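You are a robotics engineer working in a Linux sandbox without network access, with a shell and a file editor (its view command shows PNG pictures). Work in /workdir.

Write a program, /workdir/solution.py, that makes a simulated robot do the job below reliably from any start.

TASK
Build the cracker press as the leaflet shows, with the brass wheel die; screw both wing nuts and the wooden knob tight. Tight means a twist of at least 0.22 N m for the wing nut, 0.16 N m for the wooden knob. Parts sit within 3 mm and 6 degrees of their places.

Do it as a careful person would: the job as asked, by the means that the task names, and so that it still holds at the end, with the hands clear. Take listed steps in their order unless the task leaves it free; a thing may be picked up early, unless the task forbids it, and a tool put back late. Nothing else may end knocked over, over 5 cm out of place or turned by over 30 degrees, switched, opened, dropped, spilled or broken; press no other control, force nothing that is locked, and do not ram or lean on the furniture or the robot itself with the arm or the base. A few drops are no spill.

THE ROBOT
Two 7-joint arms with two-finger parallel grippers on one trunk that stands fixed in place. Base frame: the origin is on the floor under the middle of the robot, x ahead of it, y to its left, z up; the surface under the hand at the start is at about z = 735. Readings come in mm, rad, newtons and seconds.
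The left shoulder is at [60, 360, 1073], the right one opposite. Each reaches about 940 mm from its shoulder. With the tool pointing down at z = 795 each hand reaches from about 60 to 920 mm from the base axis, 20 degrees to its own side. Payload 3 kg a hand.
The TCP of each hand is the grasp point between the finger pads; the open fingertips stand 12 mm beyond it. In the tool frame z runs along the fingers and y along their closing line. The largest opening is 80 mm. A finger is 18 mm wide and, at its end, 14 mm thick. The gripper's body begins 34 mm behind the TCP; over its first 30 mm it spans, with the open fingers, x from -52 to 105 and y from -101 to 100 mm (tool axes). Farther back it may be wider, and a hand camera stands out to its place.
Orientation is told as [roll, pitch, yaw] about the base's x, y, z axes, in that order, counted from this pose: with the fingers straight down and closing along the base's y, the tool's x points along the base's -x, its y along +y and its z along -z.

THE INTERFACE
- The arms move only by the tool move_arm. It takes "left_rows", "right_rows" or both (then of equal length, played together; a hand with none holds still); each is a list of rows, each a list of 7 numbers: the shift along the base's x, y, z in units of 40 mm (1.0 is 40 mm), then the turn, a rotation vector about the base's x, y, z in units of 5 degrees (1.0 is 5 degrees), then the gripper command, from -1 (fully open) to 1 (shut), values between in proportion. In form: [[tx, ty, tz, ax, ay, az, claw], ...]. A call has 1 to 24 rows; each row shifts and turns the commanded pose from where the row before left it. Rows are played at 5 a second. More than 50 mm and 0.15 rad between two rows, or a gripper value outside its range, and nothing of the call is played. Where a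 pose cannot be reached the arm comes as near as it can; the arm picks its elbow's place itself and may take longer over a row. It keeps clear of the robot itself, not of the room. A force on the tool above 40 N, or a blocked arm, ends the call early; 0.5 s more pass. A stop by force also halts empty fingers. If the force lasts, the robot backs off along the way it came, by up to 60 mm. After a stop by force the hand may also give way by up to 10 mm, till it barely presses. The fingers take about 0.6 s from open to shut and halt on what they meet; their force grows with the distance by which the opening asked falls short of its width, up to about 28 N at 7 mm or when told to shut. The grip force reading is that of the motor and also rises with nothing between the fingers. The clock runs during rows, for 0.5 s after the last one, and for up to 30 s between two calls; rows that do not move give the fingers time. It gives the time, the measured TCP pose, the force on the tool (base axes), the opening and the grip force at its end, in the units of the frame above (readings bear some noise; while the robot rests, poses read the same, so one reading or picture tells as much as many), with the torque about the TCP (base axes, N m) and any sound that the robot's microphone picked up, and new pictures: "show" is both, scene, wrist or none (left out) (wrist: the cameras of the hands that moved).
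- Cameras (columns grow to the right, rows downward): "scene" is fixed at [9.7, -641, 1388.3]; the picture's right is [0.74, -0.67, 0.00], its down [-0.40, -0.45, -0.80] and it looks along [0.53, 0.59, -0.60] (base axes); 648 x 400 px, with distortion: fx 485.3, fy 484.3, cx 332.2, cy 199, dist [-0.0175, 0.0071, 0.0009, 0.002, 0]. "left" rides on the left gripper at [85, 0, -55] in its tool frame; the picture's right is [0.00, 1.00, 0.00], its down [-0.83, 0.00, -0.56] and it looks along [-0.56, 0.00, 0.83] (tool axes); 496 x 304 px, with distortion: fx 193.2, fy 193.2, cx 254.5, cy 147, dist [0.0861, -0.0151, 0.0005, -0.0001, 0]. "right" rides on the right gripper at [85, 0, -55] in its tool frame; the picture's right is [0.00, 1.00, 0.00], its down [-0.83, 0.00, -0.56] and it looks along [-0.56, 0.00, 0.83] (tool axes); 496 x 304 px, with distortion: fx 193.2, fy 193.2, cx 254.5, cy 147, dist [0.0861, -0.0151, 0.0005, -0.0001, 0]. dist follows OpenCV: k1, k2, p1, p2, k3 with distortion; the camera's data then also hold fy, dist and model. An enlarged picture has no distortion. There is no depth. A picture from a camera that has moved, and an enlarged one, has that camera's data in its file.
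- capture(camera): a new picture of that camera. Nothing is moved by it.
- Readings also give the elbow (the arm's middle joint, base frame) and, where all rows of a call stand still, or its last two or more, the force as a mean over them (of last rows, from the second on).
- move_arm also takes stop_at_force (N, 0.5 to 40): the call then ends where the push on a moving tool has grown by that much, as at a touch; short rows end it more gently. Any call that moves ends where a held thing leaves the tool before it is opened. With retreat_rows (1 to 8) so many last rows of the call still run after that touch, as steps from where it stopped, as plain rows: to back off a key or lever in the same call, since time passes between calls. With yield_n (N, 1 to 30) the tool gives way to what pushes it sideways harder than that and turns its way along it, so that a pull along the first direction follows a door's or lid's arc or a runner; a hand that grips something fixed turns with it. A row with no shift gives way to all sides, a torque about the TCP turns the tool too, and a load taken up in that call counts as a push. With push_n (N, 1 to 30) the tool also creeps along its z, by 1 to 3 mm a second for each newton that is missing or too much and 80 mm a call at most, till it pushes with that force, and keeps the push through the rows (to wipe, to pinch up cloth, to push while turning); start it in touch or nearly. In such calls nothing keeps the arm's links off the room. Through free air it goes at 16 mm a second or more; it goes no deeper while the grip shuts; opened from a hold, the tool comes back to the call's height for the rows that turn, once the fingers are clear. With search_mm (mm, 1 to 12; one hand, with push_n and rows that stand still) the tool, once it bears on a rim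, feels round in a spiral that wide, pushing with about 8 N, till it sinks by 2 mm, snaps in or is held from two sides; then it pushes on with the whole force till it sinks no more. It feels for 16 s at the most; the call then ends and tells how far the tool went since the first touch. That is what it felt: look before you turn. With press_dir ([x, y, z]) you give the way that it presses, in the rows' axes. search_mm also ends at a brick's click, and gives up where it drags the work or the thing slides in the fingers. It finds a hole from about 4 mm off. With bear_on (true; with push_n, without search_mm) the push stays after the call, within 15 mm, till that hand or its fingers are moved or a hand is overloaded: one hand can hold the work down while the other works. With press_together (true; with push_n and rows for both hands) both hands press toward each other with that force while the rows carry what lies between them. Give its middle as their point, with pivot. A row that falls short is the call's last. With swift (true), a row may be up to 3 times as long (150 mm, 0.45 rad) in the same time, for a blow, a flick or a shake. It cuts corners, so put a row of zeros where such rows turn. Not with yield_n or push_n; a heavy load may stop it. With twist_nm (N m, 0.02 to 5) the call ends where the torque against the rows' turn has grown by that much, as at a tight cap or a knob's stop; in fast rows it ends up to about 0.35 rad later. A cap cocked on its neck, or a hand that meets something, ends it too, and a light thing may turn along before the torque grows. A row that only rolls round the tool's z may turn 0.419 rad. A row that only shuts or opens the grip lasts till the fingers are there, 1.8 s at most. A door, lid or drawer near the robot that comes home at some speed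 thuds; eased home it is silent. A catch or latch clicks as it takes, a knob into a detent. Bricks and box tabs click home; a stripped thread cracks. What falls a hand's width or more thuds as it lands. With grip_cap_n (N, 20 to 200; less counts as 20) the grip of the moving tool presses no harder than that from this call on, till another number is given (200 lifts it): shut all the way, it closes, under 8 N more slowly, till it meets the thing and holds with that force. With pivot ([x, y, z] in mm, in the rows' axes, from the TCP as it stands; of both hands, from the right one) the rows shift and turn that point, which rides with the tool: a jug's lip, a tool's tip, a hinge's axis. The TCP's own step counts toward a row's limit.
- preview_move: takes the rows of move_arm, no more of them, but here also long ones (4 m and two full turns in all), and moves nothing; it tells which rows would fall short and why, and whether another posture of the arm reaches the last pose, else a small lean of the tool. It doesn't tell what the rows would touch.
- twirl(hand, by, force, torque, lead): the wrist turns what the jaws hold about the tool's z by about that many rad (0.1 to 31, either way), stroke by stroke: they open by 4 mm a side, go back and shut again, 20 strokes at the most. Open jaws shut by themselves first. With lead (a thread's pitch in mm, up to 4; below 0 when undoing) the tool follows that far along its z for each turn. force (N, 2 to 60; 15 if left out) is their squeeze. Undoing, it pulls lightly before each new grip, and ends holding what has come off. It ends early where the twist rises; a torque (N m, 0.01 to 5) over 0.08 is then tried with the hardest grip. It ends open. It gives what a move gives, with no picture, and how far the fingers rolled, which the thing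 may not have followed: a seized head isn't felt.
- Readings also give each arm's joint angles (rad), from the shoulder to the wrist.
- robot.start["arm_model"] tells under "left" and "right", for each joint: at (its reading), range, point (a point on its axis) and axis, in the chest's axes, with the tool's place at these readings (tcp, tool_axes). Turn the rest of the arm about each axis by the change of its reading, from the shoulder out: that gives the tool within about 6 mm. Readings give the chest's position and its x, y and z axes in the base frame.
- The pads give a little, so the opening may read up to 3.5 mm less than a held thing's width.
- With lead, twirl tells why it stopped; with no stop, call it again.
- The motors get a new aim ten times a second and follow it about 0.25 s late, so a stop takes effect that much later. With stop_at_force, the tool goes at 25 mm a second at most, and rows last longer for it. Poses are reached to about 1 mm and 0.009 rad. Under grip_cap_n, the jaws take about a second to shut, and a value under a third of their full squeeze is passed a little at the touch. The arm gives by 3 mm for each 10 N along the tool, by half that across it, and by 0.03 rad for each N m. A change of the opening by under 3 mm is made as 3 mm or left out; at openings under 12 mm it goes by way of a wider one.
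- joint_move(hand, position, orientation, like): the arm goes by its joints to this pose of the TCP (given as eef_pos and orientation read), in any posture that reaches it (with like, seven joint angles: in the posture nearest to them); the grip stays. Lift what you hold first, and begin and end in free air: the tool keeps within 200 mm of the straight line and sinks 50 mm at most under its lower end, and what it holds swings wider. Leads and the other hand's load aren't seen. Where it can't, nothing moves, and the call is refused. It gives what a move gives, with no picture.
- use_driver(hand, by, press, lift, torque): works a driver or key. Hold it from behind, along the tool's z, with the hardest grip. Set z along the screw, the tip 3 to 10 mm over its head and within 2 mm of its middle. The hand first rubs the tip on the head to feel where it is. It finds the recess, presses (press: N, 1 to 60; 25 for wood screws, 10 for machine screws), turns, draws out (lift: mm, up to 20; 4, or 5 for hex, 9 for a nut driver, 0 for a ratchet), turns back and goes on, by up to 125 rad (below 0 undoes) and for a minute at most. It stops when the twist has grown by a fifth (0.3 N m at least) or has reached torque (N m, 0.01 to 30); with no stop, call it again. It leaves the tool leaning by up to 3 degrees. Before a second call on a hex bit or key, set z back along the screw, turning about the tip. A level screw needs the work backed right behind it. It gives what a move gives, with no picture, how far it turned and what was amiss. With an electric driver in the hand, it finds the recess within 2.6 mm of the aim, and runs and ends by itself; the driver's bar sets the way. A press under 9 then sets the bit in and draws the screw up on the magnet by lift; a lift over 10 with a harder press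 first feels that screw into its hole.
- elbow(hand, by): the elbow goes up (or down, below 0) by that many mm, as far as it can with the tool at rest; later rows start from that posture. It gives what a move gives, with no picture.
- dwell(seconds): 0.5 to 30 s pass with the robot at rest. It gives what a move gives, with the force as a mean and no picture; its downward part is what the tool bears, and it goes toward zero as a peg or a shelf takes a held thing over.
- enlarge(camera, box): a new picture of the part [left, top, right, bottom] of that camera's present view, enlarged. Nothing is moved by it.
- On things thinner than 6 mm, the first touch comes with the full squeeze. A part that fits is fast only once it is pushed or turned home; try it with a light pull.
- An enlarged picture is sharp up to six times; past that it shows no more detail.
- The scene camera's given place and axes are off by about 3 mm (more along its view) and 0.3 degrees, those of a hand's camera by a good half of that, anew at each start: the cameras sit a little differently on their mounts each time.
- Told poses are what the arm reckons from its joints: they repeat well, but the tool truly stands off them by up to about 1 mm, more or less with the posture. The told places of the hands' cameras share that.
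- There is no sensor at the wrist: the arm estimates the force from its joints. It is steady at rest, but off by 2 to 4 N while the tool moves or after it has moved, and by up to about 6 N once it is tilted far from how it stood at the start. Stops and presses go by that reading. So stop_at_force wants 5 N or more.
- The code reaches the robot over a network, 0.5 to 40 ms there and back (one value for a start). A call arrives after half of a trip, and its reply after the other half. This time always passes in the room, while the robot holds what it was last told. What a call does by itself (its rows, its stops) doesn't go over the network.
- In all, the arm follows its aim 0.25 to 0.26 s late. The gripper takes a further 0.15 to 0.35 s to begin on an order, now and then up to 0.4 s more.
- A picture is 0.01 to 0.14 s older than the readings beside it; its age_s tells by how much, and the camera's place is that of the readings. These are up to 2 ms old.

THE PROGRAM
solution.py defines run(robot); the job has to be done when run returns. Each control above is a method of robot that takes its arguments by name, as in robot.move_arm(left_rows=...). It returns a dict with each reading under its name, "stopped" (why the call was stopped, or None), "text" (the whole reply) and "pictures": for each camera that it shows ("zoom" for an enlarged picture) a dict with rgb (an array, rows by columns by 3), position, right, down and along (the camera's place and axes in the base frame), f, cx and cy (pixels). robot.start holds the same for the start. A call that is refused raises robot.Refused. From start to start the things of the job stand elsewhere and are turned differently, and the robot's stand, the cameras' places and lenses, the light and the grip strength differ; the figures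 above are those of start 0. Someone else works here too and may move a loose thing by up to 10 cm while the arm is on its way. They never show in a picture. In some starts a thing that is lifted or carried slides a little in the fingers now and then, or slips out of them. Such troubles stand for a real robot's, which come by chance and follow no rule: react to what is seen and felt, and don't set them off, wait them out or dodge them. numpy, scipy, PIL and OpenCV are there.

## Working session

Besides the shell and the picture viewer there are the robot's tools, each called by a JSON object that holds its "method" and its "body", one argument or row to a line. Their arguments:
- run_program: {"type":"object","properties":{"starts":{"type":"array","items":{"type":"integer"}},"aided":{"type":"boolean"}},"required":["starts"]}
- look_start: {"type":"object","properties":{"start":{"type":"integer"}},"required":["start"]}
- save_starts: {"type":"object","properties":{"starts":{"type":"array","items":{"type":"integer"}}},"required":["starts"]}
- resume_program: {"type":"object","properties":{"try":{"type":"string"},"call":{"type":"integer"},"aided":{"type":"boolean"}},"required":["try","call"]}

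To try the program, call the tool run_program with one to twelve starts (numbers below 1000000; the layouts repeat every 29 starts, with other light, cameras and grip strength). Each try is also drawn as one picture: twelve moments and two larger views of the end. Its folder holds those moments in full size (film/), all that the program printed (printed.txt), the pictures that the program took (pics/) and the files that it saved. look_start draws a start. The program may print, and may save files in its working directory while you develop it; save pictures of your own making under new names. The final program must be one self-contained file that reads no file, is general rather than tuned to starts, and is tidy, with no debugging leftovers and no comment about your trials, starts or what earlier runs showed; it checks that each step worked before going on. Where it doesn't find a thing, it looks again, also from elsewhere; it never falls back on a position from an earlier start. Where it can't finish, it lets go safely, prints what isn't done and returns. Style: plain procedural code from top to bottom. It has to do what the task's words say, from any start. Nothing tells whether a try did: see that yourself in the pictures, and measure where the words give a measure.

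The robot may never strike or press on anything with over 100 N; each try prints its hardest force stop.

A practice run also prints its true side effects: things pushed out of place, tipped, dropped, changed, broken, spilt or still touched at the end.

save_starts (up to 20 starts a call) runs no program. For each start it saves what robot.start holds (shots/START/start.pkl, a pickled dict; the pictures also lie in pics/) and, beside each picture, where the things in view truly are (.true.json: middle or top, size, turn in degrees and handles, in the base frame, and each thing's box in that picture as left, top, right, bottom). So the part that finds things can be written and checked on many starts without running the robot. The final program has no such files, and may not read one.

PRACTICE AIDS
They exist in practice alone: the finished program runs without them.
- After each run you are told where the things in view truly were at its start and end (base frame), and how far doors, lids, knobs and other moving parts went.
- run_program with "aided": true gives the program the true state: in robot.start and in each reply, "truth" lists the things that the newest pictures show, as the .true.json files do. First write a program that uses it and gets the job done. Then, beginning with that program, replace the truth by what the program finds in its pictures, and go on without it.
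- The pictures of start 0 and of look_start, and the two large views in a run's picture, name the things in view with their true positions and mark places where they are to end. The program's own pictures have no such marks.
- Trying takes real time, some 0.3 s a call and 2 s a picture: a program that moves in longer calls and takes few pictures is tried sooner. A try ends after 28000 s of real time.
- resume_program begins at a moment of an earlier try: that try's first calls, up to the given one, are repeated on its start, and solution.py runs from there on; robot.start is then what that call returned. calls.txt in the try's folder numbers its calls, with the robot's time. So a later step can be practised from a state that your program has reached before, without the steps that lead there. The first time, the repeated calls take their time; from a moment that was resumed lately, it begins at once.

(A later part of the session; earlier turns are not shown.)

```bash
cd /workdir/dev && cat p3_motion.py p4_look.py p5_take.py
```

```text
# ---------------------------------------------------------------- the arms

SHOULDERS = {'left': np.array([60.0, 360.0, 1073.0]), 'right': np.array([60.0, -360.0, 1073.0])}
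MID_ROLL = {'left': -45.0, 'right': 45.0}
FULL_STRETCH, FOLDED = 706.0, 250.0
FINGERTIP = 12.5
TOUCH = 7.0
# The hand behind the fingers as columns in the tool's frame: x0, x1, y0, y1 and the z of their front.
HAND_BODY = [(-21, 21, -102, 102, -34), (-29, 29, -102, 102, -50), (-53, 0, -16, 16, -43), (72, 106, -13, 13, -44),
             (0, 72, -13, 13, -60), (-44, 44, -18, 18, -105), (-38, 38, -88, 88, -110)]
FOREARM_RADIUS = 54.0


class Setback(Exception):
    """A step did not go as it should."""


def tcp(hand):
    pose = shift(*now.reading[hand + '_eef_pos'])
    pose[:3, :3] = Rotation.from_euler('xyz', now.reading[hand + '_orientation']).as_matrix()
    return pose @ DOWN


def opening(hand):
    return now.reading[hand + '_gripper_width']


def yaw_of(tool):
    return np.degrees(np.arctan2(-tool[0, 1], tool[1, 1]))


def bearing(hand, tool):
    x, y = tool[:2, 3] - SHOULDERS[hand][:2]
    return np.degrees(np.arctan2(y, x))


def roll_of(hand, tool):
    """How far the last joint is from the middle of its range, which spans 164 degrees either way."""
    return wrap(yaw_of(tool) - bearing(hand, tool) - MID_ROLL[hand])


def arm_frame(hand, tool):
    """The tool's frame, turned about its z so that its x points to the shoulder's side."""
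    x, y, _ = apply(inverse(tool), SHOULDERS[hand])
    return tool @ turn('z', np.degrees(np.arctan2(y, x)))


def wrist(hand, tool):
    return apply(arm_frame(hand, tool), (88, 0, -207))


def stretch(hand, tool):
    return np.linalg.norm(wrist(hand, tool) - SHOULDERS[hand])


def forearm(hand, tool):
    """The middles of balls that cover the wrist and the forearm, which bulges toward the other arm."""
    joint, inward = wrist(hand, tool), -np.sign(SHOULDERS[hand][1]) * arm_frame(hand, tool)[:3, 1]
    rising = unit(unit(SHOULDERS[hand] - joint) + (0, 0, 0.2))
    return np.array([joint + s * inward + t * rising for s in (0, 45, 90) for t in (0, 60, 120)])


def hand_columns(shut, wide):
    """The columns of the whole hand, with its fingers anywhere between two openings."""
    finger = [(-9, 9, 0, 14, FINGERTIP - 1), (-10, 10, 3, 19, -4), (-10.5, 10.5, 9, 25, -13)]
    spans = [(x0, x1, *sorted((s * (shut / 2 + y0), s * (wide / 2 + y1))), z)
             for x0, x1, y0, y1, z in finger for s in SIDES]
    return np.array(spans + HAND_BODY)


def gap_to(columns, points):
    x0, x1, y0, y1, front = columns.T[..., None]
    x, y, z = points.T
    beyond = np.array([np.maximum(x0 - x, x - x1), np.maximum(y0 - y, y - y1), z - front])
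    return (np.linalg.norm(np.maximum(beyond, 0), axis=0) + np.minimum(beyond.max(0), 0)).min(initial=99)


def clearance(hand, tool, columns, points):
    """The room between points and a hand that comes to a pose along its fingers, with its wrist and forearm."""
    local, balls = apply(inverse(tool), points[points[:, 2] > tool[2, 3] - 90]), forearm(hand, tool)
    return min(gap_to(columns, local[(np.abs(local[:, :2]) < 125).all(1) & (local[:, 2] < 30)]),
               cdist(balls, points[points[:, 2] > balls[:, 2].min() - 80]).min(initial=999) - FOREARM_RADIUS)


def corners_of(columns):
    return np.array([(x, y, z) for x0, x1, y0, y1, z in columns for x in (x0, x1) for y in np.linspace(y0, y1, 5)])


def clears_floor(tool, columns, floor):
    """Whether the fingers stay just over a floor, and the rest of the hand a little more."""
    corners = corners_of(columns)
    return (apply(tool, corners)[:, 2] > floor + np.where(corners[:, 2] > -30, 1.4, 4)).all()


def way(hand, start, goal, step):
    """Poses from start to goal, at most step apart, that keep the last joint within its range."""
    spin = roll_of(hand, goal) - roll_of(hand, start) + wrap(bearing(hand, goal) - bearing(hand, start))
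    swing = Rotation.from_matrix((turn('z', -spin) @ goal @ inverse(start))[:3, :3]).as_rotvec()
    stride = goal[:3, 3] - start[:3, 3]
    count = int(max(np.linalg.norm(stride) / step, np.hypot(spin, np.degrees(np.linalg.norm(swing))) / 7.5)) + 1
    poses = []
    for t in np.arange(1, count + 1) / count:
        poses.append(shift(*start[:3, 3] + t * stride) @ turn('z', t * spin))
        poses[-1][:3, :3] = poses[-1][:3, :3] @ Rotation.from_rotvec(t * swing).as_matrix() @ start[:3, :3]
    return poses


def blend(a, b, share):
    """The pose that lies a share of the way from a to b."""
    swing = Rotation.from_matrix(b[:3, :3] @ a[:3, :3].T).as_rotvec()
    pose = shift(*a[:3, 3] + share * (b - a)[:3, 3])
    pose[:3, :3] = Rotation.from_rotvec(share * swing).as_matrix() @ a[:3, :3]
    return pose


def rows_through(hand, poses):
    rows = []
    for a, b in zip([now.aim[hand]] + poses, poses):
        spin = Rotation.from_matrix(b[:3, :3] @ a[:3, :3].T).as_rotvec(degrees=True)
        rows.append([*map(float, (b - a)[:3, 3] / 40), *map(float, spin / 5), now.claw[hand]])
    return rows


def follow_load(hand):
    """Notes where the thing in a hand now is, and whether it is still between the fingers."""
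    thing = now.held.get(hand)
    if thing:
        thing['pose'] = tcp(hand) @ thing['in hand']
        if opening(hand) < thing['width'] - 4:
            del now.held[hand]
            thing['lost'] = True
            raise Setback(f'the {thing["kind"]} slipped out of the fingers')


def play(hand, poses, **options):
    """Takes the tool through poses, a row each. Tells why it was stopped, if it was. The arm lands a little off at
    random, so its aim is taken to lie between where it was sent and where it stands."""
    for k in range(0, len(poses), 24):
        rows, goal = rows_through(hand, poses[k:k + 24]), poses[k:k + 24][-1]
        now.reading = now.robot.move_arm(**{hand + '_rows': rows}, **options)
        stopped = now.reading['stopped']
        miss = np.linalg.norm((tcp(hand) - goal)[:3, 3])
        if miss > 12 and not stopped and 'push_n' not in options:
            stopped = 'the pose is out of its reach'
        now.aim[hand] = blend(goal, tcp(hand), 1.0 if stopped or miss > 4 or 'push_n' in options else 0.4)
        follow_load(hand)
        if stopped:
            return stopped
    return None


def move(hand, *goals, step=12.0):
    """Goes straight from goal to goal through free air and comes to rest."""
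    poses = [pose for a, b in zip((now.aim[hand],) + goals, goals) for pose in way(hand, a, b, step)]
    stopped = play(hand, poses + poses[-1:])
    if stopped:
        raise Setback(f'the {hand} hand was stopped: {stopped}')


def feel(hand, goal, step=4.0, force=TOUCH):
    """Goes down toward a goal until the tool touches something. Gives the height that is left."""
    play(hand, way(hand, now.aim[hand], goal, step), stop_at_force=force)
    return tcp(hand)[2, 3] - goal[2, 3]


def claw_for(width):
    return float(np.clip(1 - width / 40, -1, 1))


def set_fingers(hand, width):
    now.claw[hand] = claw_for(width)
    play(hand, [now.aim[hand]])


def obstacles(*but):
    """Points on all that stands on the table."""
    return points_of(things_but(*but, *now.held.values()))


def travel(hand, goal):
    """Rises, crosses over all that stands on the table and stops over a goal."""
    body = corners_of(hand_columns(0, 80))
    if hand in now.held:
        body = np.vstack([body, apply(now.held[hand]['in hand'], SHAPES[now.held[hand]['kind']]['skin'])])
    tall = obstacles()
    tall = tall[tall[:, 2] > TABLE + 150]
    skyline = np.full((130, 160), TABLE + 150, np.float32)
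    np.maximum.at(skyline, tuple((tall[:, :2] / 10 + (0, 80)).astype(int).T), tall[:, 2])
    skyline = cv2.dilate(skyline, np.ones((7, 7), np.uint8))
    start = now.aim[hand]
    poses = [start] + way(hand, start, goal, 40)
    needed = []
    for pose in poses:
        points = np.vstack([apply(pose, body), forearm(hand, pose) - (0, 0, FOREARM_RADIUS)])
        under = skyline[tuple(np.clip(points[:, :2] / 10 + (0, 80), 0, (129, 159)).astype(int).T)]
        needed.append(pose[2, 3] + (under + 16 - points[:, 2]).max())
    needed[0], needed[-1] = max(needed[0], start[2, 3]), max(needed[-1], goal[2, 3])
    order = np.arange(len(poses))
    heights = (np.array(needed) - 22 * np.maximum(np.abs(order - order[:, None]) - 1, 0)).max(1)
    poses = list(map(at_height, poses, heights))
    stopped = play(hand, way(hand, start, poses[0], 25) + poses[1:] + poses[-1:])
    if stopped:
        raise Setback(f'the {hand} hand was stopped: {stopped}')


def park(hand):
    """Takes a hand out of the other's way."""
    side = np.sign(SHOULDERS[hand][1])
    if side * tcp(hand)[1, 3] < 400 or tcp(hand)[2, 3] < 1000:
        travel(hand, shift(460, side * 430, 1030) @ DOWN)


def other_hand(hand):
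    return HANDS[hand == 'left']


# ---------------------------------------------------------------- looking

# Where the left hand looks from, and its pitch; the right hand mirrors it.
SURVEY = [(430, 300, 12), (520, 170, 15), (610, 390, 15), (720, 220, 12)]
SECOND_SURVEY = [(720, 380, 12), (640, 170, 12), (540, 380, 10), (400, 180, 8)]
# What is on the table, in the order in which it is sought, and how far above the table it usually rests.
INVENTORY = [('leaflet', 0), ('base', 0), ('left tray', 0), ('right tray', 0),
             ('ring', 4), ('die', 12), ('top plate', 8), ('holder', 12), ('knob', 4),
             ('white spacer', 6), ('white spacer', 6), ('plunger', 4), ('barrel', 4), ('spare die', 12), ('dish', 4),
             ('black spacer', 4), ('black spacer', 4), ('nut', 4), ('nut', 4)]
SURE = 0.2


def view_from(hand, picture):
    tool = tcp(hand)
    return make_view(picture, tool @ now.mount[hand], placed(fingers(opening(hand)), tool), now.wood[hand])


def wide_view(hand):
    return view_from(hand, now.robot.capture(camera=hand)['pictures'][hand])


def close_view(hand, points, margin):
    """An enlarged view of points, with a margin in mm."""
    lens = now.lens[hand]
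    local = apply(inverse(tcp(hand) @ now.mount[hand]), points)
    pixels = local[:, :2] / local[:, 2:] * lens['f'] + (lens['cx'], lens['cy'])
    centre, size = (pixels.max(0) + pixels.min(0)) / 2, np.array(lens['rgb'].shape[1::-1])
    share = np.clip(((np.ptp(pixels, axis=0) + 2 * margin * lens['f'] / local[:, 2].mean()) / size).max(), 0.2, 0.98)
    corner = np.clip(centre - share * size / 2, 0, (1 - share) * size)
    box = [int(v) for v in (*corner, *corner + share * size)]
    return view_from(hand, now.robot.enlarge(camera=hand, box=box)['pictures']['zoom'])


def calibrate(hand):
    """Takes a camera's colour cast from the table, and its true place on the hand from the fingers."""
    lens = now.lens[hand] = now.robot.capture(camera=hand)['pictures'][hand]
    now.wood[hand] = np.median(lens['rgb'], (0, 1))
    mount = shift(85, 0, -55) @ turn('y', -34.26) @ turn('z', 90)
    picture = now.robot.enlarge(camera=hand, box=[100, 150, 410, 304])['pictures']['zoom']
    view = make_view(picture, mount, [], now.wood[hand])
    tries = [fit(finger_shape(opening(hand)), shift(x=x), [view], [3, 3, 3, 0, 0, 0], 4) for x in (-3, 0, 3)]
    now.mount[hand] = inverse(best_of(tries)[0]) @ mount


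def survey(places):
    """Views of the whole table from both hands."""
    views = []
    for x, y, pitch in places:
        for hand, side in zip(HANDS, (1, -1)):
            goal = shift(x, side * y, 1040) @ turn('y', pitch) @ DOWN
            if hand not in now.held:
                now.claw[hand] = -1.0
                travel(hand, goal)
                if hand not in now.mount:
                    calibrate(hand)
                views.append(wide_view(hand))
    return views


def rests_of(kind, level, leans=None):
    return [resting(kind, lean, TABLE + level) for lean in leans or ((0, 90) if kind == 'nut' else (0,))]


def area_for(kind):
    """Where to seek a kind of thing, as x0, x1, y0, y1: around the trays, once they are found."""
    trays = [thing['pose'][:2, 3] for thing in now.things if 'tray' in thing['kind']]
    if len(trays) < 2:
        return 290, 960, -560 * (kind != 'left tray'), 520 * (kind != 'right tray')
    x = np.mean(trays, 0)[0]
    return x - 235, x + 290, trays[1][1] - 220, trays[0][1] + 300


def take_stock():
    """Finds all things on the table, looking again from elsewhere if one is not plain to see."""
    views, more = survey(SURVEY), []
    for kind, level in INVENTORY:
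        area, rests = area_for(kind), rests_of(kind, level)
        pose, score = find(kind, rests, views, area, things_but())
        if score < (SURE if 'tray' in kind else 0.33):
            more = more or survey(SECOND_SURVEY)
            pose, score = best_of([find(kind, rests, some, area, things_but()) for some in (views + more, more)])
        if score < SURE and kind in ('base', 'left tray', 'right tray'):
            raise Setback(f'the {kind} is not to be found')
        now.things.append(dict(kind=kind, pose=shift(550, 0, TABLE) if pose is None else pose, level=level,
                               built=kind == 'base', lost=score < SURE / 2))


def things_but(*but):
    return [thing for thing in now.things if not thing['lost'] and not any(thing is other for other in but)]


def named(kind):
    return next(thing for thing in now.things if thing['kind'] == kind)


def screens(thing):
    """The solids that may hide a thing."""
    return solids_of([other for other in things_but(thing) if apart(other['pose'], thing['pose']) < 260
                      and 'tray' not in other['kind']])


def landmark():
    """The part by which the press is found: the base, until the top plate hides it."""
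    return named('top plate' if named('top plate')['built'] else 'base')


def set_pose(thing, pose):
    """Notes where a thing is; the base and the top plate take the rest of the press along."""
    change = pose @ inverse(thing['pose'])
    for other in now.things:
        if other is thing or thing['kind'] in ('base', 'top plate') and thing['built'] and other['built']:
            other['pose'] = change @ other['pose']


def spot(thing, views):
    """Finds a thing in the views where it was, or else where someone may have moved it. Tells its score."""
    kind, before = thing['kind'], thing['pose']
    pose, score = settle(kind, before, views, 5, screens(thing))
    if score < 0.65 and kind in ('base', 'holder', 'top plate'):
        tries = [settle(kind, first, views, 5, screens(thing)) for first in neighbours(before, 8)]
        pose, score = best_of([(pose, score)] + tries)
    if score < 0.45:
        x, y = middle(kind, before)[:2]
        known = [other for other in things_but(thing) if not (thing['built'] and other['built'])]
        rests = rests_of(kind, thing['level'], None if tilt(before) < 45 else (0, LYING.get(kind, 90)))
        elsewhere, merit = find(kind, rests, views, (x - 180, x + 180, y - 180, y + 180), known)
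        if merit > max(0.33, score + 0.1) and np.hypot(*middle(kind, elsewhere)[:2] - (x, y)) < 125:
            pose, score = elsewhere, merit
    if thing['built']:
        change = heading(pose) - heading(before)
        pose = at_height(upright(pose), before[2, 3]) @ turn('z', wrap(change, 180) - change)
    if score > 0.33 and np.abs(points_of([thing]) - apply(pose, SHAPES[kind]['skin'])).max() > 2.5:
        set_pose(thing, pose)
    return score


def check_around(thing, views):
    """Finds a thing and its loose neighbours in the views. Tells its score, and whether all stand where they stood."""
    loose = [other for other in things_but(thing, *now.held.values()) if other['kind'] in GRIPS and not other['built']
             and apart(other['pose'], thing['pose']) < 200
             and share_seen(other['kind'], other['pose'], views, screens(other)) > 0.7]
    before = [other['pose'] for other in [thing] + loose]
    scores = [spot(other, views) for other in [thing] + loose]
    return scores[0], all(apart(pose, other['pose']) < 8 for pose, other in zip(before, [thing] + loose))


# ---------------------------------------------------------------- taking

# How a thing is held: its width, how far above its foot the TCP is, the step between the fingers' possible headings.
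GRIPS = {'black spacer': (18, 43, 5), 'white spacer': (18, 87, 5), 'dish': (57, 24, 5), 'holder': (57.5, 24, 5),
         'die': (48, 17.5, 5), 'barrel': (48, 75, 5), 'plunger': (9.5, 116, 90), 'top plate': (52, 17, 180),
         'nut': (17, 17, 180), 'ring': (30, 19, 5), 'knob': (48, 32, 5)}


def merit(hand, tool, columns, points, rise):
    """How well a tool pose suits an arm that comes down to it from rise above; at 0 or less it won't do."""
    roll = abs(roll_of(hand, tool))
    reach = [stretch(hand, shift(z=z) @ tool) for z in (0, rise)]
    if roll > 135 or max(reach) > FULL_STRETCH or min(reach) < FOLDED or wrist(hand, tool)[2] < TABLE + 120:
        return -99.0
    heights = (0,) if tilt(tool) > 165 else (0, 25, 60, 120)
    room = min(clearance(hand, shift(z=z) @ tool, columns, points) for z in heights)
    return min(room - 1, 12) * (1 - roll / 500)


def near(points, pose, radius=330):
    return points[np.hypot(*(points[:, :2] - pose[:2, 3]).T) < radius]


def turns_of(period):
    return [turn('z', yaw) for yaw in range(0, 360, period or 5)]


def gape(width):
    return min(width + 13, 80)


def pick_up(hand, thing, grasp, width, cock=np.eye(4)):
    """Looks at a thing from above and from close by, grips it and lifts it off. A grasp is the tool's pose in the
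    thing's frame once the fingers are shut; they come to it turned by cock. Tells whether it took the thing; it
    doesn't if things have been moved."""
    kind, model, approach = thing['kind'], SHAPES[thing['kind']], grasp @ cock
    park(other_hand(hand))
    now.claw[hand] = claw_for(gape(width))
    travel(hand, shift(z=60) @ thing['pose'] @ approach)
    views = [wide_view(hand)]
    from_afar, still = check_around(thing, views)
    if not still:
        return False
    top = apply(thing['pose'], model['skin'])[:, 2].max()
    move(hand, at_height(thing['pose'] @ approach, top + 38), step=16)
    views.append(close_view(hand, apply(thing['pose'], model['skin']), 10))
    pose = settle(kind, thing['pose'], views, 4, screens(thing))[0]
    if settle(kind, pose, views[1:], 2, screens(thing))[1] < 0.3:
        if from_afar > 0.45:
            return False
        thing['lost'] = True
        raise Setback(f'the {kind} is not where it was')
    before, thing['pose'], tool = thing['pose'] @ approach, pose, pose @ approach
    if np.abs(tool - before)[:3, :3].max() > 0.15:
        return False
    move(hand, at_height(tool, top + 18))
    if feel(hand, tool, 5) > 3:
        raise Setback(f'the fingers met something on their way to the {kind}')
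    set_fingers(hand, 0)
    if not -5.5 < opening(hand) - width < 5:
        raise Setback(f'the fingers did not close on the {kind}')
    thing['in hand'], thing['width'] = inverse(grasp), opening(hand)
    thing['in hand'][[0, 2], 3] = (inverse(tcp(hand)) @ pose)[[0, 2], 3]
    now.held[hand] = thing
    move(hand, shift(z=30) @ now.aim[hand], step=8)
    return True


def see_in_hand(hand, views):
    """Measures how a thing sits in the fingers, where it may have slid or swung. Tells the score."""
    thing, tool = now.held[hand], tcp(hand)
    model, pads = SHAPES[thing['kind']], tool @ shift(z=5)
    freedom, pose, score = [1.5, 0.3, 4, 0.5, 2, 3 * (model['period'] > 0)], thing['pose'], 0.0
    for slid, swung in product((0, 6, 12), (0, -8, 8, -16, 16)):
        if score < 0.65:
            first = pads @ shift(z=slid) @ turn('y', swung) @ inverse(pads) @ thing['pose']
            other, merit = fit(model, first, views, freedom, 4, axes=tool, pivot=pads[:3, 3])
            if merit > 1.1 * score:
                pose, score = other, merit
    square = DOWN @ inverse(tool) @ pose
    thing['in hand'] = DOWN @ (upright(square) if tilt(square) < 1.5 else square)
    follow_load(hand)
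    return score


def let_go(hand):
    thing = now.held.pop(hand)
    set_fingers(hand, opening(hand) + 12)
    return thing
```

```bash
cd /workdir/dev && cat p6_build.py p7_shift.py
```

```text
# ---------------------------------------------------------------- building

def stage(kind, guide, x, seat, entry, lowest=0.0, thread=0.0, twist=0.0):
    """A step of the leaflet: a part goes on a guide, x from its middle along the line of the posts. Over the table,
    seat is the height at which it comes to rest, entry that at which it meets the guide, and lowest the least height
    of the TCP that leaves the hand clear. A screwed part goes the last mm on a thread, until it holds a twist."""
    return SimpleNamespace(kind=kind, guide=guide, x=x, seat=TABLE + seat, entry=TABLE + entry, lowest=TABLE + lowest,
                           thread=thread, twist=twist)


OVER_POSTS = stage('holder', 'base', 0, 64, POST_TOP)
STEPS = [*(stage('black spacer', 'base', s * POST_X, 18, POST_TOP, 162) for s in SIDES),
         stage('dish', 'base', 0, 18, 22), OVER_POSTS,
         stage('die', 'holder', 0, 72, 89, 101), stage('barrel', 'holder', 0, 82, 89),
         stage('plunger', 'barrel', 0, 82, 162),
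         *(stage('white spacer', 'base', s * POST_X, 72, POST_TOP, 162) for s in SIDES),
         stage('top plate', 'plunger', 0, 162, 222, 192),
         *(stage('nut', 'base', s * POST_X, 174, POST_TOP, 192, thread=8, twist=0.5) for s in SIDES),
         stage('ring', 'plunger', 0, 174, 222, 192), stage('knob', 'plunger', 0, 210, 222, 192, thread=6, twist=0.4)]
PITCH = 1.25
START_ROLL = 90
ROD_PLAY = 8  # degrees by which the knob takes the square rod along in its hole


def seat_of(step, height):
    """The pose of a step's part, headed as the base is, on its way down."""
    return shift(*named(step.guide)['pose'][:2, 3], height) @ turn('z', heading(named('base')['pose'])) @ shift(step.x)


def best_turn(hand, thing, step, in_hand):
    """The merit of the best of a seat's equal turns for a thing that is held so, and that turn."""
    width, seat = GRIPS[step.kind][0], seat_of(step, step.seat)
    allowed_for = ['plunger'] if step.thread else [step.guide] if step.lowest > TABLE and not step.x else []
    columns, options = hand_columns(width, width + 12), []
    points = near(obstacles(thing, *map(named, allowed_for)), seat)
    spins = turns_of(SHAPES[step.kind]['period'])
    if step.thread:
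        spins = [turn('z', START_ROLL - roll_of(hand, seat @ inverse(in_hand)))]
    for spin in spins:
        tool = seat @ spin @ inverse(in_hand)
        low, high = max(tool[2, 3], step.lowest), tool[2, 3] + max(step.entry, TABLE + POST_TOP) - step.seat + 16
        options.append((merit(hand, at_height(tool, low), columns, points, high - low), spin))
    return max(options, key=lambda option: option[0])


def plan_grasp(thing, step, pose):
    """The best hand and grasp, after their merit, that take a thing that stands so straight to its seat."""
    width, height, period = GRIPS[thing['kind']]
    columns, points = hand_columns(width, gape(width)), near(obstacles(thing), pose)
    options = []
    for hand in HANDS if tilt(pose) < 25 else ():
        there = None
        for spin in turns_of(period):
            grasp = shift(z=height) @ spin @ DOWN
            here = merit(hand, pose @ grasp, columns, points, 180)
            if here > 0:
                if there is None or SHAPES[thing['kind']]['period']:
                    there = best_turn(hand, thing, step, inverse(grasp))[0]
                if there > 0:
                    ease = 1 - stretch(hand, pose @ grasp) / 1000
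                    options.append((min(here, there) + 0.2 * (here + there) + ease, hand, grasp))
    return max(options, key=lambda option: option[0], default=(0, None, None))


def guide_view(hand, step):
    rim = circle(8 if step.x or step.guide == 'plunger' else 30, 0, n=8)[:, :3]
    if step.kind == 'holder':
        rim = np.array([(s * POST_X, 0, 0) for s in SIDES])
    return close_view(hand, np.vstack([apply(seat_of(step, step.entry - z), rim) for z in (0, 15)]), 10)


def see_guide(step, views):
    """Measures where the top of a step's guide is."""
    guide = named(step.guide)
    top = seat_of(step, step.entry)[:3, 3]
    freedom = [2, 2, 1, 0.3, 0.3, 1.5 * (SHAPES[step.guide]['period'] > 0)]
    pose, score = guide['pose'], 0.0
    for first in [pose] + neighbours(pose, 4):
        if score < 0.5:
            pose, score = best_of([(pose, score), fit(SHAPES[step.guide], first, views, freedom, 3, screens(guide), pivot=top)])
    if score < 0.33:
        raise Setback(f'the {step.guide} is not to be seen')
    set_pose(guide, at_height(upright(pose, apply(inverse(guide['pose']), top)), guide['pose'][2, 3]))


def stations(hand, step, spin):
    """Two tool poses from which the camera sees a step's guide past the held thing."""
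    seat, held = seat_of(step, step.entry + 20), inverse(now.held[hand]['in hand'])
    if step.kind == 'top plate':
        return [seat @ spin @ held @ shift(y=85 * s) for s in SIDES]
    swing = turn('z', -np.copysign(75, roll_of(hand, seat @ spin @ held)))
    return [seat @ aside @ spin @ held @ shift(x=-35) for aside in (swing, np.eye(4))]


def line_up(hand, step):
    """Carries the held thing over its guide, looks at both from three places and lines them up. Gives its turn."""
    thing = now.held[hand]
    for _ in range(3):
        spin, views = best_turn(hand, thing, step, thing['in hand'])[1], []
        for station in stations(hand, step, spin):
            travel(hand, station)
            views.append(wide_view(hand))
            if not check_around(landmark(), views)[1]:
                break
            views.append(guide_view(hand, step))
        else:
            break
    else:
        raise Setback('the base does not stay in its place')
    score = see_in_hand(hand, views[2:3] + [close_view(hand, points_of([thing]), 8)])
    if score < 0.45 or tilt(DOWN @ thing['in hand']) > (5 if step.thread else 20):
        raise Setback(f'the {step.kind} sits badly in the fingers')
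    if step.kind == 'top plate':
        see_guide(OVER_POSTS, views)
    see_guide(step, views)
    over = seat_of(step, step.entry + 12) @ spin @ inverse(thing['in hand'])
    move(hand, at_height(over, now.aim[hand][2, 3]), over)
    views.append(guide_view(hand, step))
    see_guide(step, views)
    close = seat_of(step, step.entry + 5) @ spin @ inverse(thing['in hand'])
    move(hand, close)
    if apart(tcp(hand), close) > 0.6:
        move(hand, close)
    return spin


def sink(hand, height):
    """Lowers the TCP to a height, feeling for the hole where the held thing bears on a rim. Tells if it got there."""
    for _ in range(2):
        start = now.aim[hand]
        slow = at_height(start, max(start[2, 3] - 18, height))
        play(hand, way(hand, start, slow, 2.5) + way(hand, slow, at_height(start, height), 5), stop_at_force=12)
        if tcp(hand)[2, 3] > height + 4:
            play(hand, [now.aim[hand]] * 2, push_n=8, search_mm=4)
        if tcp(hand)[2, 3] <= height + 4:
            return True
    return False


def roll(hand, degrees, pace, **options):
    """Rolls the tool clockwise about its z, by pace degrees a row. Tells whether that was stopped."""
    count = int(abs(degrees) / pace) + 1
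    return play(hand, [now.aim[hand] @ turn('z', degrees * (k + 1) / count) for k in range(count)], **options)


def screw(hand, step):
    """Screws the held thing down in half turns, the last ones slowly, until it holds its twist."""
    thing, yaw = now.held.pop(hand), yaw_of(tcp(hand))
    x, y, foot = thing['pose'][:3, 3]
    last_roll, free = roll_of(hand, tcp(hand)) - 180, step.thread / (PITCH / 2) - 3
    for count in range(int(free) + 14):
        options = dict(push_n=6) if count < 3 else {}
        while (rest := roll_of(hand, now.aim[hand]) - last_roll) > 2:
            stopped = roll(hand, rest, 23 if count < free else 7.6, twist_nm=step.twist, **options)
            if stopped and 'torque' not in stopped:
                raise Setback(f'the {hand} hand was stopped: {stopped}')
            if stopped and roll(hand, 30, 2, twist_nm=step.twist):
                now.held[hand], thing['width'] = thing, opening(hand)
                return
        set_fingers(hand, max(thing['width'] + 10, 44))
        roll(hand, -180, 23)
        foot = max(foot - PITCH / 2, step.seat)
        play(hand, [shift(x, y, max(foot + GRIPS[step.kind][1], step.lowest)) @ turn('z', yaw) @ DOWN])
        set_fingers(hand, 0)
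    thing['lost'] = True
    raise Setback(f'the {step.kind} does not get tight')


def look_at_seat(step, home, views, others):
    """A step's part as the views show it at home, with its score. The holder's collar hides less of the die than its
    model does, and a nut may stand at any heading."""
    model, others = SHAPES[step.kind], () if step.kind == 'die' else others
    spins = turns_of(20)[:9] if step.kind == 'nut' else [np.eye(4)]
    freedom = [2, 2, 0.5, 0, 0, 6 * (model['period'] > 0)]
    pose, score = best_of([fit(model, home @ spin, views, freedom, 3, others) for spin in spins])
    return pose, score * colour_match(model, pose, views, others)


def insert(hand, step):
    """Puts the held thing on its guide, lowers it as far as the hand can go, screws it tight if need be and lets go."""
    thing = now.held[hand]
    spin = line_up(hand, step)
    home = seat_of(step, step.seat) @ spin
    if step.kind == 'top plate':
        over_posts = seat_of(OVER_POSTS, OVER_POSTS.entry + 5) @ spin @ inverse(thing['in hand'])
        if sink(hand, over_posts[2, 3]):
            move(hand, over_posts)
    if not sink(hand, max((home @ inverse(thing['in hand']))[2, 3] + step.thread - 1, step.lowest)):
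        move(hand, at_height(now.aim[hand], tcp(hand)[2, 3] + step.entry + 12 - thing['pose'][2, 3]))
        raise Setback(f'the {step.kind} does not go on')
    if step.thread:
        screw(hand, step)
    if step.kind == 'knob':
        roll(hand, -ROD_PLAY, 2)
    let_go(hand)
    thing.update(pose=home, level=step.seat - TABLE)
    move(hand, shift(z=50) @ now.aim[hand], step=16)
    pose, score = look_at_seat(step, home, [close_view(hand, points_of([thing]), 15)], screens(thing))
    if score < SURE and not step.thread:
        thing['lost'] = True
        raise Setback(f'the {step.kind} is not on its seat')
    thing.update(pose=home @ turn('z', heading(pose) - heading(home)), built=True)
# ---------------------------------------------------------------- making things ready to be taken

# How a thing that lies on its side is held: its width and how far from its foot.
SIDE_GRIPS = {'nut': (37.5, 14), 'ring': (30, 8), 'black spacer': (18, 38), 'white spacer': (18, 70),
              'barrel': (48, 66), 'plunger': (9.5, 100), 'knob': (48, 29), 'die': (48, 6), 'dish': (57, 12)}
STEEPEST = 56


def slanted_grasps(kind, pose, floor):
    """Grasps with a leaning tool, each with a cocking that the closing fingers will take out, its width, and a cost
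    for holding badly."""
    if tilt(pose) < 45:
        width, height, period = GRIPS[kind]
        slides, cocks = ((0, -35, 35), (0, -8, 8)) if kind == 'top plate' else ((0,), (0,))
        return [(shift(x, 0, height + abs(cock) / 3) @ spin @ DOWN @ turn('y', lean), turn('x', cock), width, abs(cock))
                for spin, lean, x, cock in product(turns_of(max(period, 15)), range(-24, 25, 8), slides, cocks)]
    width, height = SIDE_GRIPS.get(kind, (0, 0))
    grasps, tips = [], [(9 * s, 0, FINGERTIP) for s in SIDES]
    for spin, lean, x in product((-90, 90), range(-140, 141, 4), (-4, 0, 4) if width else ()):
        grasp = shift(z=height) @ turn('z', spin) @ DOWN @ turn('y', lean) @ shift(x, 0, -4)
        if tilt(pose @ grasp) > 180 - STEEPEST:
            back = max(floor + 1.2 - apply(pose @ grasp, tips)[:, 2].min(), 0) / -(pose @ grasp)[2, 2]
            if back < 5:
                grasps.append((grasp @ shift(z=-back), np.eye(4), width, 2.5 * back + abs(x) / 4))
    if kind == 'nut':
        over_boss = inverse(pose) @ shift(*apply(pose, (0, 0, 6)) + (0, 0, 15)) @ turn('z', heading(pose))
        grasps += [(over_boss @ turn('z', spin) @ DOWN @ shift(x), turn('z', cock), width, 12 + abs(cock) / 5 + abs(x) / 9)
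                   for spin, width in ((0, 13), (90, 16), (180, 13), (270, 16))
                   for cock, x in ((0, 0), (-15, 0), (15, 0), (-30, 0), (30, 0), (0, -5), (0, 5))]
    return grasps


def can_put(tool, width):
    return tilt(tool) > 180 - STEEPEST and clears_floor(tool, hand_columns(width, width + 12), 0)


def stance(kind, in_hand, width):
    """The pose, over a floor at the origin, in which a hand can stand a thing that it holds so most nearly upright."""
    points, tool = SHAPES[kind]['skin'], inverse(in_hand)
    foot = np.hypot(*points[points[:, 2] < 1, :2].T).max()
    axis = unit(np.cross(tool[:3, 2], (0, 0, -1)))
    for degrees in np.arange(0, 0.7 * np.degrees(np.arctan2(foot, height_of(kind) / 2)), 2):
        pose = np.eye(4)
        pose[:3, :3] = Rotation.from_rotvec(degrees * axis, degrees=True).as_matrix()
        pose[2, 3] = -apply(pose, points)[:, 2].min()
        if can_put(pose @ tool, width):
            return pose
    return None


def slanted_plans(thing, pose):
    """The hands and slanted grasps that take a thing from a pose, best first, each after whether it can stand it up."""
    kind, options = thing['kind'], []
    points = near(obstacles(thing), pose)
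    floor = floor_at(middle(kind, pose))
    for grasp, cock, width, cost in slanted_grasps(kind, pose, floor):
        tool, columns = pose @ grasp @ cock, hand_columns(width, gape(width))
        if tilt(tool) > 180 - STEEPEST and clears_floor(tool, columns, floor):
            standing = stance(kind, inverse(grasp), width)
            cost += (30 if standing is None else tilt(standing) / 3) + (180 - tilt(tool)) / 10
            for hand in HANDS:
                value = merit(hand, tool, columns, points, 180)
                if value > 0:
                    rank = cost + stretch(hand, tool) / 200 - min(value, 6)
                    options.append((rank, standing is not None, hand, grasp, cock, width))
    return [option[1:] for option in sorted(options, key=lambda option: option[0])]


def free_spots(thing):
    """Places on and between the trays with room for a thing, the roomiest and nearest first."""
    trays = [other['pose'][:2, 3] for other in now.things if 'tray' in other['kind']]
    (x0, y0), (x1, y1) = np.min(trays, 0) - 100, np.max(trays, 0) + 100
    spots = np.array([(x, y, floor_at((x, y, 0))) for x in np.arange(x0, x1, 25) for y in np.arange(y0, y1, 25)])
    room = cKDTree(obstacles(thing)[:, :2]).query(spots[:, :2])[0]
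    cost = np.hypot(*(spots[:, :2] - thing['pose'][:2, 3]).T) / 10 - np.minimum(room, 55)
    return [shift(*spots[k]) for k in np.argsort(cost) if room[k] > 22]


def plan_put(hand, thing, in_hand, width, step):
    """Where to put a thing that is held so: upright where it can be taken straight to its seat, or else on its side
    where it can be stood up."""
    kind, columns = thing['kind'], hand_columns(width, width + 12)
    standing, everything = stance(kind, in_hand, width), obstacles(thing)
    rest = resting(kind, LYING.get(kind, 90), 0) if standing is None else standing
    tree, places = cKDTree(everything[:, :2]), []
    for spot in free_spots(thing)[:120] if can_put(rest @ inverse(in_hand), width) else ():
        points, poses = near(everything, spot), [spot @ spin @ rest for spin in turns_of(15)]
        rated = [(merit(hand, pose @ inverse(in_hand), columns, points, 180), pose) for pose in poses
                 if tree.query(apply(pose, SHAPES[kind]['skin'])[::7, :2])[0].min() > 8]
        for value, pose in sorted(rated, key=lambda option: -option[0])[:3:2]:
            if value > 2 and len(places) < 40:
                if standing is None:
                    then = 6 * any(plan[0] for plan in slanted_plans(thing, pose))
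                else:
                    then = plan_grasp(thing, step, at_height(upright(pose), spot[2, 3]))[0]
                if min(value, then) > 5:
                    return pose
                places.append((min(value, then), pose))
    value, pose = max(places, key=lambda place: place[0], default=(0, None))
    return pose if value > 0 else None


def plan_shift(thing, step):
    """The hand, grasp, cocking and width with which to take a thing that is on its side, far off or hemmed in."""
    plans = slanted_plans(thing, thing['pose'])
    for stands_up in (True, False):
        for _, hand, grasp, cock, width in [plan for plan in plans if plan[0] == stands_up][:8:2]:
            if plan_put(hand, thing, inverse(grasp), width, step) is not None:
                return hand, grasp, cock, width
    raise Setback(f'there is no way to take the {thing["kind"]}')


def set_down(hand, step):
    """Puts the held thing on a free spot."""
    thing = now.held[hand]
    pose = plan_put(hand, thing, thing['in hand'], thing['width'], step)
    if pose is None:
        raise Setback(f'there is no place to put the {thing["kind"]}')
    tool = pose @ inverse(thing['in hand'])
    travel(hand, shift(z=60) @ tool)
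    move(hand, shift(z=12) @ tool)
    feel(hand, shift(z=-1) @ tool, 2)
    let_go(hand)
    thing['pose'] = pose if tilt(pose) > 45 else at_height(upright(pose), floor_at(pose[:3, 3]))
    thing['level'] = floor_at(pose[:3, 3]) - TABLE
    move(hand, shift(z=40) @ now.aim[hand], step=10)


def overreach(pose):
    """How far a post of a base that stands so lies beyond an arm's reach."""
    posts = apply(pose, [(s * POST_X, 0, 0) for s in SIDES])
    return max(np.hypot(*(posts - shoulder)[:, :2].T).max() for shoulder in SHOULDERS.values()) - 765


def base_stride():
    """The shortest free way by which the base comes within reach of both arms."""
    base = named('base')
    tree, rim = cKDTree(obstacles(base)[:, :2]), apply(base['pose'], SHAPES['base']['edges'][:, :3])[:, :2]
    strides = [np.array([-x, y]) for x in range(0, 131, 5) for y in range(-60, 61, 5)]
    strides.sort(key=lambda stride: 10 * max(overreach(shift(*stride) @ base['pose']) + 4, 0) + np.hypot(*stride))
    return next(stride for stride in strides
                if not stride.any() or all(tree.query(rim + t * stride)[0].min() > 6 for t in (0.3, 0.6, 1)))


def bring_base_near():
    """Where a post is beyond an arm's reach, slides the base toward the robot, with the fingers spread in its ring."""
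    base, stride = named('base'), base_stride()
    if overreach(base['pose']) <= 0 or not stride.any():
        return
    points = near(obstacles(), base['pose'])
    points = points[points[:, 2] > TABLE + 30]
    grasps = [(hand, shift(z=18 + FINGERTIP) @ spin @ DOWN) for hand in HANDS for spin in turns_of(5)]
    hand, grasp = max(grasps, key=lambda option: merit(option[0], base['pose'] @ option[1], hand_columns(0, 36),
                                                       points, 190))
    park(other_hand(hand))
    now.claw[hand] = claw_for(10)
    travel(hand, base['pose'] @ grasp)
    if check_around(base, [wide_view(hand)])[1]:
        move(hand, shift(z=160) @ base['pose'] @ grasp, shift(z=15) @ base['pose'] @ grasp)
        if feel(hand, shift(z=-2) @ base['pose'] @ grasp, 2) < 5:
            move(hand, shift(z=0.8) @ at_height(now.aim[hand], tcp(hand)[2, 3]))
            set_fingers(hand, 32)
            move(hand, shift(*stride) @ now.aim[hand], step=5)
            set_pose(base, shift(*stride) @ base['pose'])
            set_fingers(hand, 10)
        move(hand, shift(z=190) @ now.aim[hand], step=16)
        check_around(base, [wide_view(hand)])
```

```bash
cd /workdir/dev && cat p8_seek.py p9_job.py hook.py r1.py tv.py ed.py lg.sh build.sh
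```

```text
# ---------------------------------------------------------------- after a setback

def look_around(pose):
    """Views of a place from three sides."""
    hand = min(HANDS, key=lambda hand: np.hypot(*(pose[:2, 3] - SHOULDERS[hand][:2])))
    park(other_hand(hand))
    now.claw[hand], views = -1.0, []
    for yaw in (-75, 0, 75):
        goal = shift(*pose[:2, 3], 1020) @ turn('z', bearing(hand, pose) + yaw) @ shift(x=-40) @ turn('y', 15) @ DOWN
        while stretch(hand, goal) > FULL_STRETCH - 30:
            goal = shift(*10 * unit(SHOULDERS[hand] - goal[:3, 3])) @ goal
        travel(hand, goal)
        views.append(wide_view(hand))
    return views


def find_anyhow(thing, step, views):
    """The best pose, with its score, for a thing that may hang on its guide or may have fallen anywhere."""
    kind, known = thing['kind'], things_but(thing)
    leans = (0, LYING.get(kind, 90), 180) if kind in ('dish', 'holder', 'knob') else (0, LYING.get(kind, 90))
    found = [find(kind, rests_of(kind, 3, leans), views, area_for(kind), known)]
    for height in np.arange(step.seat, step.entry + 1, 6):
        found += [match(kind, seat_of(step, height) @ spin, views, 4, solids_of(known))
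                  for spin in (turns_of(30)[:6] if kind == 'nut' else [np.eye(4)])]
    return best_of(found)


def seek(thing, step):
    """Looks for a lost thing around its last place, and then all over the table."""
    views = look_around(thing['pose'])
    home = seat_of(step, step.seat)
    pose, score = find_anyhow(thing, step, views)
    if score < 0.45:
        views += survey(SURVEY)
        pose, score = find_anyhow(thing, step, views)
    if score > SURE:
        seated = apart(pose, home) < 4 and abs(pose[2, 3] - step.seat) < 3 and tilt(pose) < 5 and not step.thread
        thing.update(pose=home if seated else pose, level=floor_at(pose[:3, 3]) - TABLE, lost=False, built=seated)


def recover(step):
    """Lifts an empty hand clear, and looks for a step's part if it is lost."""
    for hand in HANDS:
        if hand not in now.held and tcp(hand)[2, 3] < 1000:
            set_fingers(hand, opening(hand) + 12)
            move(hand, shift(z=40) @ now.aim[hand], step=10)
    for thing in now.things:
        if thing['lost'] and thing['kind'] == step.kind and not now.held:
            seek(thing, step)


# ---------------------------------------------------------------- the job

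def fetch(step):
    """Takes a step's part in a hand that can bring it to its seat, first standing it elsewhere if need be."""
    for _ in range(8):
        loose = [thing for thing in things_but() if thing['kind'] == step.kind and not thing['built']]
        if not loose:
            raise Setback(f'no {step.kind} is to be found')
        plans = [(*plan_grasp(thing, step, thing['pose']), thing) for thing in loose]
        _, hand, grasp, thing = max(plans, key=lambda plan: plan[0])
        if hand:
            if pick_up(hand, thing, grasp, GRIPS[step.kind][0]):
                return
        else:
            hand, grasp, cock, width = plan_shift(thing, step)
            if pick_up(hand, thing, grasp, width, cock):
                see_in_hand(hand, [close_view(hand, points_of([thing]), 8)])
                set_down(hand, step)
    raise Setback(f'the {step.kind} cannot be taken')


def parts_built():
    return sum(thing['built'] for thing in now.things)


def install(step):
    """Does a step, trying again after setbacks. Tells whether it is done."""
    wanted = parts_built() + 1
    for attempt in range(7):
        try:
            if attempt:
                recover(step)
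            if now.held and attempt % 2 == 0:
                set_down(*now.held, step)
            if parts_built() < wanted:
                if not now.held:
                    fetch(step)
                insert(*now.held, step)
            return True
        except (Setback, now.robot.Refused) as trouble:
            print(f'{step.kind}: {trouble}')
    return False


def withdraw(step):
    """Puts down what a hand still holds, and takes both hands away."""
    for hand in HANDS:
        try:
            if hand in now.held:
                set_down(hand, step)
            park(hand)
        except (Setback, now.robot.Refused) as trouble:
            print(f'withdrawing the {hand} hand: {trouble}')


def begin(robot):
    now.robot, now.reading, now.things = robot, robot.start, []
    now.claw, now.held, now.mount, now.wood, now.lens = dict.fromkeys(HANDS, -1.0), {}, {}, {}, {}
    now.aim = {hand: tcp(hand) for hand in HANDS}


def run(robot):
    begin(robot)
    to_do = list(STEPS)
    try:
        take_stock()
        bring_base_near()
        while to_do and install(to_do[0]):
            del to_do[0]
    except (Setback, robot.Refused) as trouble:
        print(f'Cannot begin: {trouble}')
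    withdraw((to_do or STEPS)[0])
    print('Not done: ' + ', '.join(step.kind for step in to_do) if to_do else 'The press is built.')


# ================= development hook (not part of the final program)
import pickle, os, time, sys, traceback
np.set_printoptions(precision=1, suppress=True, linewidth=200)
DEV = SimpleNamespace(calls=0, truth={}, n=0, log=open('log.txt', 'w', buffering=1), t0=time.time())
NAMES={'press base':'base','steel drip dish':'dish','short black spacer':'black spacer','long white spacer':'white spacer','die holder':'holder','red top plate':'top plate','brass wheel die':'die','steel ribbon die':'spare die','press barrel':'barrel','plunger':'plunger','blue stop ring':'ring','wing nut':'nut','wooden knob':'knob','press parts tray':'left tray','press fittings tray':'right tray'}
import builtins
def L(*a): builtins.print('[%d %.0fs]' % (DEV.calls, now.reading.get('clock', 0)), *a, file=DEV.log)
def P(p): return '(%.1f %.1f %.1f h%.1f t%.1f)' % (*p[:3, 3], heading(p), tilt(p))
def T(p): return '(%.1f %.1f %.1f y%.1f t%.1f)' % (*p[:3, 3], yaw_of(p), 180 - tilt(p))
class Proxy:
    def __init__(s, r): s.r = r; s.start = r.start; s.Refused = r.Refused
    def __getattr__(s, k):
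        f = getattr(s.r, k)
        def g(**kw):
            r = f(**kw); DEV.calls += 1
            if r.get('truth'): DEV.truth = r['truth']
            if k not in ('capture', 'enlarge', 'preview_move'):
                h = kw.get('hand') or ('left' if 'left_rows' in kw else 'right'); old = now.reading; now.reading = r
                rows = kw.get(h + '_rows', [])
                L('  ', k if k != 'move_arm' else 'mv', h[0], len(rows), T(tcp(h)), 'w%.1f' % opening(h), 'F', np.array(r[h + '_ft_force']), 'Mz%.2f' % r[h + '_moment'][2], 'q7 %.0f' % np.degrees(r[h + '_joint angles'][6]),
                  {a: b for a, b in kw.items() if 'rows' not in a and a != 'hand'} or '', 'STOP ' + r['stopped'].split(': ', 1)[-1][:70] if r['stopped'] else '', r.get('heard') or '')
                if k != 'move_arm' or 'search_mm' in kw or 'twist_nm' in kw and r['stopped']: L(r['text'].split('clock:')[0][:400].replace('\n', '|'))
                now.reading = old
            return r
        return g
_make_view = make_view
def make_view(picture, camera, screen, wood):
    v = _make_view(picture, camera, screen, wood); DEV.n += 1; v['id'] = DEV.n
    os.makedirs('v', exist_ok=True); pickle.dump((picture, camera, screen, wood), open('v/%03d.pkl' % DEV.n, 'wb'))
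    return v
_fit = fit; DEV.depth = 0; DEV.fits = []
def fit(model, pose, views, freedom, reach, others=(), axes=None, pivot=None):
    out, score = _fit(model, pose, views, freedom, reach, others, axes, pivot)
    kind = next((k for k, m in SHAPES.items() if m is model), 'fingers')
    if not DEV.depth:
        DEV.fits.append(dict(kind=kind, pose=pose, views=[v['id'] for v in views], freedom=freedom, reach=reach, others=list(others), axes=axes, pivot=pivot, out=out, score=score, call=DEV.calls))
        near_ = [t for t in DEV.truth if NAMES.get(t['name']) == kind]; tr = ''
        if near_:
            m = middle(kind, out); t = min(near_, key=lambda t: np.linalg.norm(m - t['centre'])); tr = 'err %s yaw %d tilt %d' % (m - t['centre'], t['yaw'], t['tilt'])
        d = out[:3, 3] - pose[:3, 3]
        L('fit#%d' % (len(DEV.fits) - 1), kind, [v['id'] for v in views], P(out), 'moved', d if axes is None else d @ axes[:3, :3], 's%.2f' % score, tr)
    return out, score
_find = find
def find(kind, *a):
    DEV.depth += 1
    try: r = _find(kind, *a)
    finally: DEV.depth -= 1
    L('find', kind, None if r[0] is None else P(r[0]), 's%.2f' % r[1]); return r
def traced(name, show=lambda r: ''):
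    f = globals()[name]
    def g(*a, **k):
        t = time.process_time(); r = f(*a, **k); L(name, *[x for x in a if isinstance(x, str)], '->', show(r), 'cpu %.1f' % (time.process_time() - t)); return r
    globals()[name] = g
def checkpoint(tag):
    state = {k: v for k, v in vars(now).items() if k not in ('robot', 'reading')}
    pickle.dump(state, open('ck_%s.pkl' % tag, 'wb')); pickle.dump(DEV.fits, open('fits.pkl', 'wb'))
    L('==== checkpoint', tag, 'real %.0f' % (time.time() - DEV.t0))
def restore(robot, path):
    begin(Proxy(robot)); vars(now).update(pickle.load(open(path, 'rb'))); now.aim = {hand: tcp(hand) for hand in HANDS}
traced('plan_shift', lambda r: (r[0], T(r[1]), r[3]))
traced('plan_put', lambda r: r is not None and P(r))
traced('find_anyhow', lambda r: (r[0] is not None and P(r[0]), r[1]))
traced('look_at_seat', lambda r: (P(r[0]), round(r[1], 2)))
_print = print
def print(*a): _print(*a); L('PRINT', *a)
def steps_from(first):
    try:
        if first < 0:
            take_stock(); checkpoint('stock'); bring_base_near(); checkpoint('base')
        for k, step in list(enumerate(STEPS))[max(first,0):]:
            if not install(step):
                print('NOT DONE', k); checkpoint('fail'); break
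            checkpoint(k)
        withdraw(step)
    except Exception:
        traceback.print_exc(file=sys.stdout); checkpoint('fail')
def run(robot):
    begin(Proxy(robot)); steps_from(-1)
import pickle,glob,json,time,sys
from PIL import Image
for _f in sorted(glob.glob('/workdir/dev/p[1-9]_*.py')): exec(compile(open(_f).read(),_f,'exec'))
def tool(pos,ori):
    T=shift(*pos); T[:3,:3]=Rotation.from_euler('xyz',ori).as_matrix(); return T@DOWN
def campose(p):
    T=shift(*p['position']); T[:3,:3]=Rotation.from_matrix(np.array([p['right'],p['down'],p['along']]).T).as_matrix(); return T
NOM=shift(85,0,-55); NOM[:3,:3]=Rotation.from_matrix(np.array([[0,1,0],[-.8265,0,-.563],[-.563,0,.8265]]).T).as_matrix()
def draw(view,items,s=2,crop=None):
    im=cv2.resize(np.clip(view['rgb']*130,0,255).astype(np.uint8),None,fx=s,fy=s,interpolation=cv2.INTER_CUBIC)
    for model,pose,*o in items:
        e=seen_outline(model,pose,view,o[0] if o else [])
        for u,v in project(view,apply(pose,e[:,:3]))[0]: cv2.circle(im,(int(round((u+.5)*s-.5)),int(round((v+.5)*s-.5))),1 if s>1 else 0,(0,255,0),-1)
    if crop: im=im[crop[1]*s:crop[3]*s,crop[0]*s:crop[2]*s]
    return im
def grid(ims,cols,out='/workdir/dev/m.png'):
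    h=max(i.shape[0] for i in ims); w=max(i.shape[1] for i in ims); rows=(len(ims)+cols-1)//cols
    W=np.zeros((h*rows,w*cols,3),np.uint8)
    for k,i in enumerate(ims): W[(k//cols)*h:(k//cols)*h+i.shape[0],(k%cols)*w:(k%cols)*w+i.shape[1]]=i
    Image.fromarray(W).save(out)
def logs(): 
    for d in sorted(glob.glob('/workdir/runs/010_*')+glob.glob('/workdir/runs/009_*')):
        log,tr=pickle.load(open(d+'/log.pkl','rb')); yield int(d.split('start')[1]),log,tr

NAMES={'press base':'base','steel drip dish':'dish','short black spacer':'black spacer','long white spacer':'white spacer','die holder':'holder','red top plate':'top plate','brass wheel die':'die','steel ribbon die':'spare die','press barrel':'barrel','plunger':'plunger','blue stop ring':'ring','wing nut':'nut','wooden knob':'knob','press parts tray':'left tray','press fittings tray':'right tray'}
def views_of(log):
    mount={};wood={}
    for h in HANDS:
        e=[e for e in log if e['hand']==h and e['tag']=='wide0'][0]; wood[h]=np.median(e['pic']['rgb'],(0,1))
        e=[e for e in log if e['hand']==h and e['tag']=='fingers'][0]
        P,sc=fit(finger_shape(e['w']),np.eye(4),[make_view(e['pic'],NOM,[],wood[h])],[3,3,3,0,0,0],4); mount[h]=inverse(P)@NOM
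    out=[]
    for e in log:
        if e['tag'].startswith('wide'):
            T=tool(e['pos'],e['ori']); out.append(make_view(e['pic'],T@mount[e['hand']],placed(fingers(e['w']),T),wood[e['hand']]))
    return out
def true_pose(t):
    return shift(t['centre'][0],t['centre'][1],t['centre'][2]-t['size'][2]/2)@turn('z',t['yaw'])
np.set_printoptions(precision=2,suppress=True,linewidth=200)
def run_dir(r): return glob.glob('/workdir/runs/%s*'%r)[0]
def V(r,i): return make_view(*pickle.load(open(run_dir(r)+'/v/%03d.pkl'%i,'rb')))
def F(r): return pickle.load(open(run_dir(r)+'/fits.pkl','rb'))
def show(r,specs,cols=2,s=2,out='/workdir/dev/m.png'):
    """specs: list of (view id, [fit numbers])"""
    f=F(r); grid([draw(V(r,i),[(SHAPES[f[k]['kind']],f[k]['out'],f[k]['others']) for k in ks],s) for i,ks in specs],cols,out)
def load(r,tag): vars(now).update(pickle.load(open(run_dir(r)+'/ck_%s.pkl'%tag,'rb')))
def crop(view,items,point,half=40,s=5):
    u,v=project(view,np.array([point],float))[0][0].round().astype(int); H,W=view['clear'].shape
    u=int(np.clip(u,half,W-half)); v=int(np.clip(v,half,H-half))
    return draw(view,items,s,(u-half,v-half,u+half,v+half))
def sub(f,a,b,n=1):
    s=open(f).read(); assert s.count(a)>=1,(f,a); assert n==0 or s.count(a)==n,(f,a,s.count(a)); open(f,'w').write(s.replace(a,b))
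def between(f,a,b,new):
    s=open(f).read(); i=s.index(a); j=s.index(b,i) if b else len(s); open(f,'w').write(s[:i]+new+s[j:])
#!/bin/sh
# compact log: drops base fits and routine stroke calls
cd /workdir/runs; cat $1*/printed.txt; grep -v "fit#.* base" $1*/log.txt | grep -v "mv [lr] [18] .*w\(4[3-7]\|5[678]\|1[56]\).* $" | grep -v "s\] $" | cut -c1-${3:-170} | tail -${2:-60}
#!/bin/sh
# build.sh [runner]  -> solution.py (with dev hook if a runner is given)
cd /workdir/dev
if [ -n "$1" ]; then cat p[1-9]_*.py hook.py $1 > ../solution.py; else cat p[1-9]_*.py > ../solution.py; fi
python -m pyflakes ../solution.py 2>/dev/null; python -c "import ast;ast.parse(open('/workdir/solution.py').read())"
```

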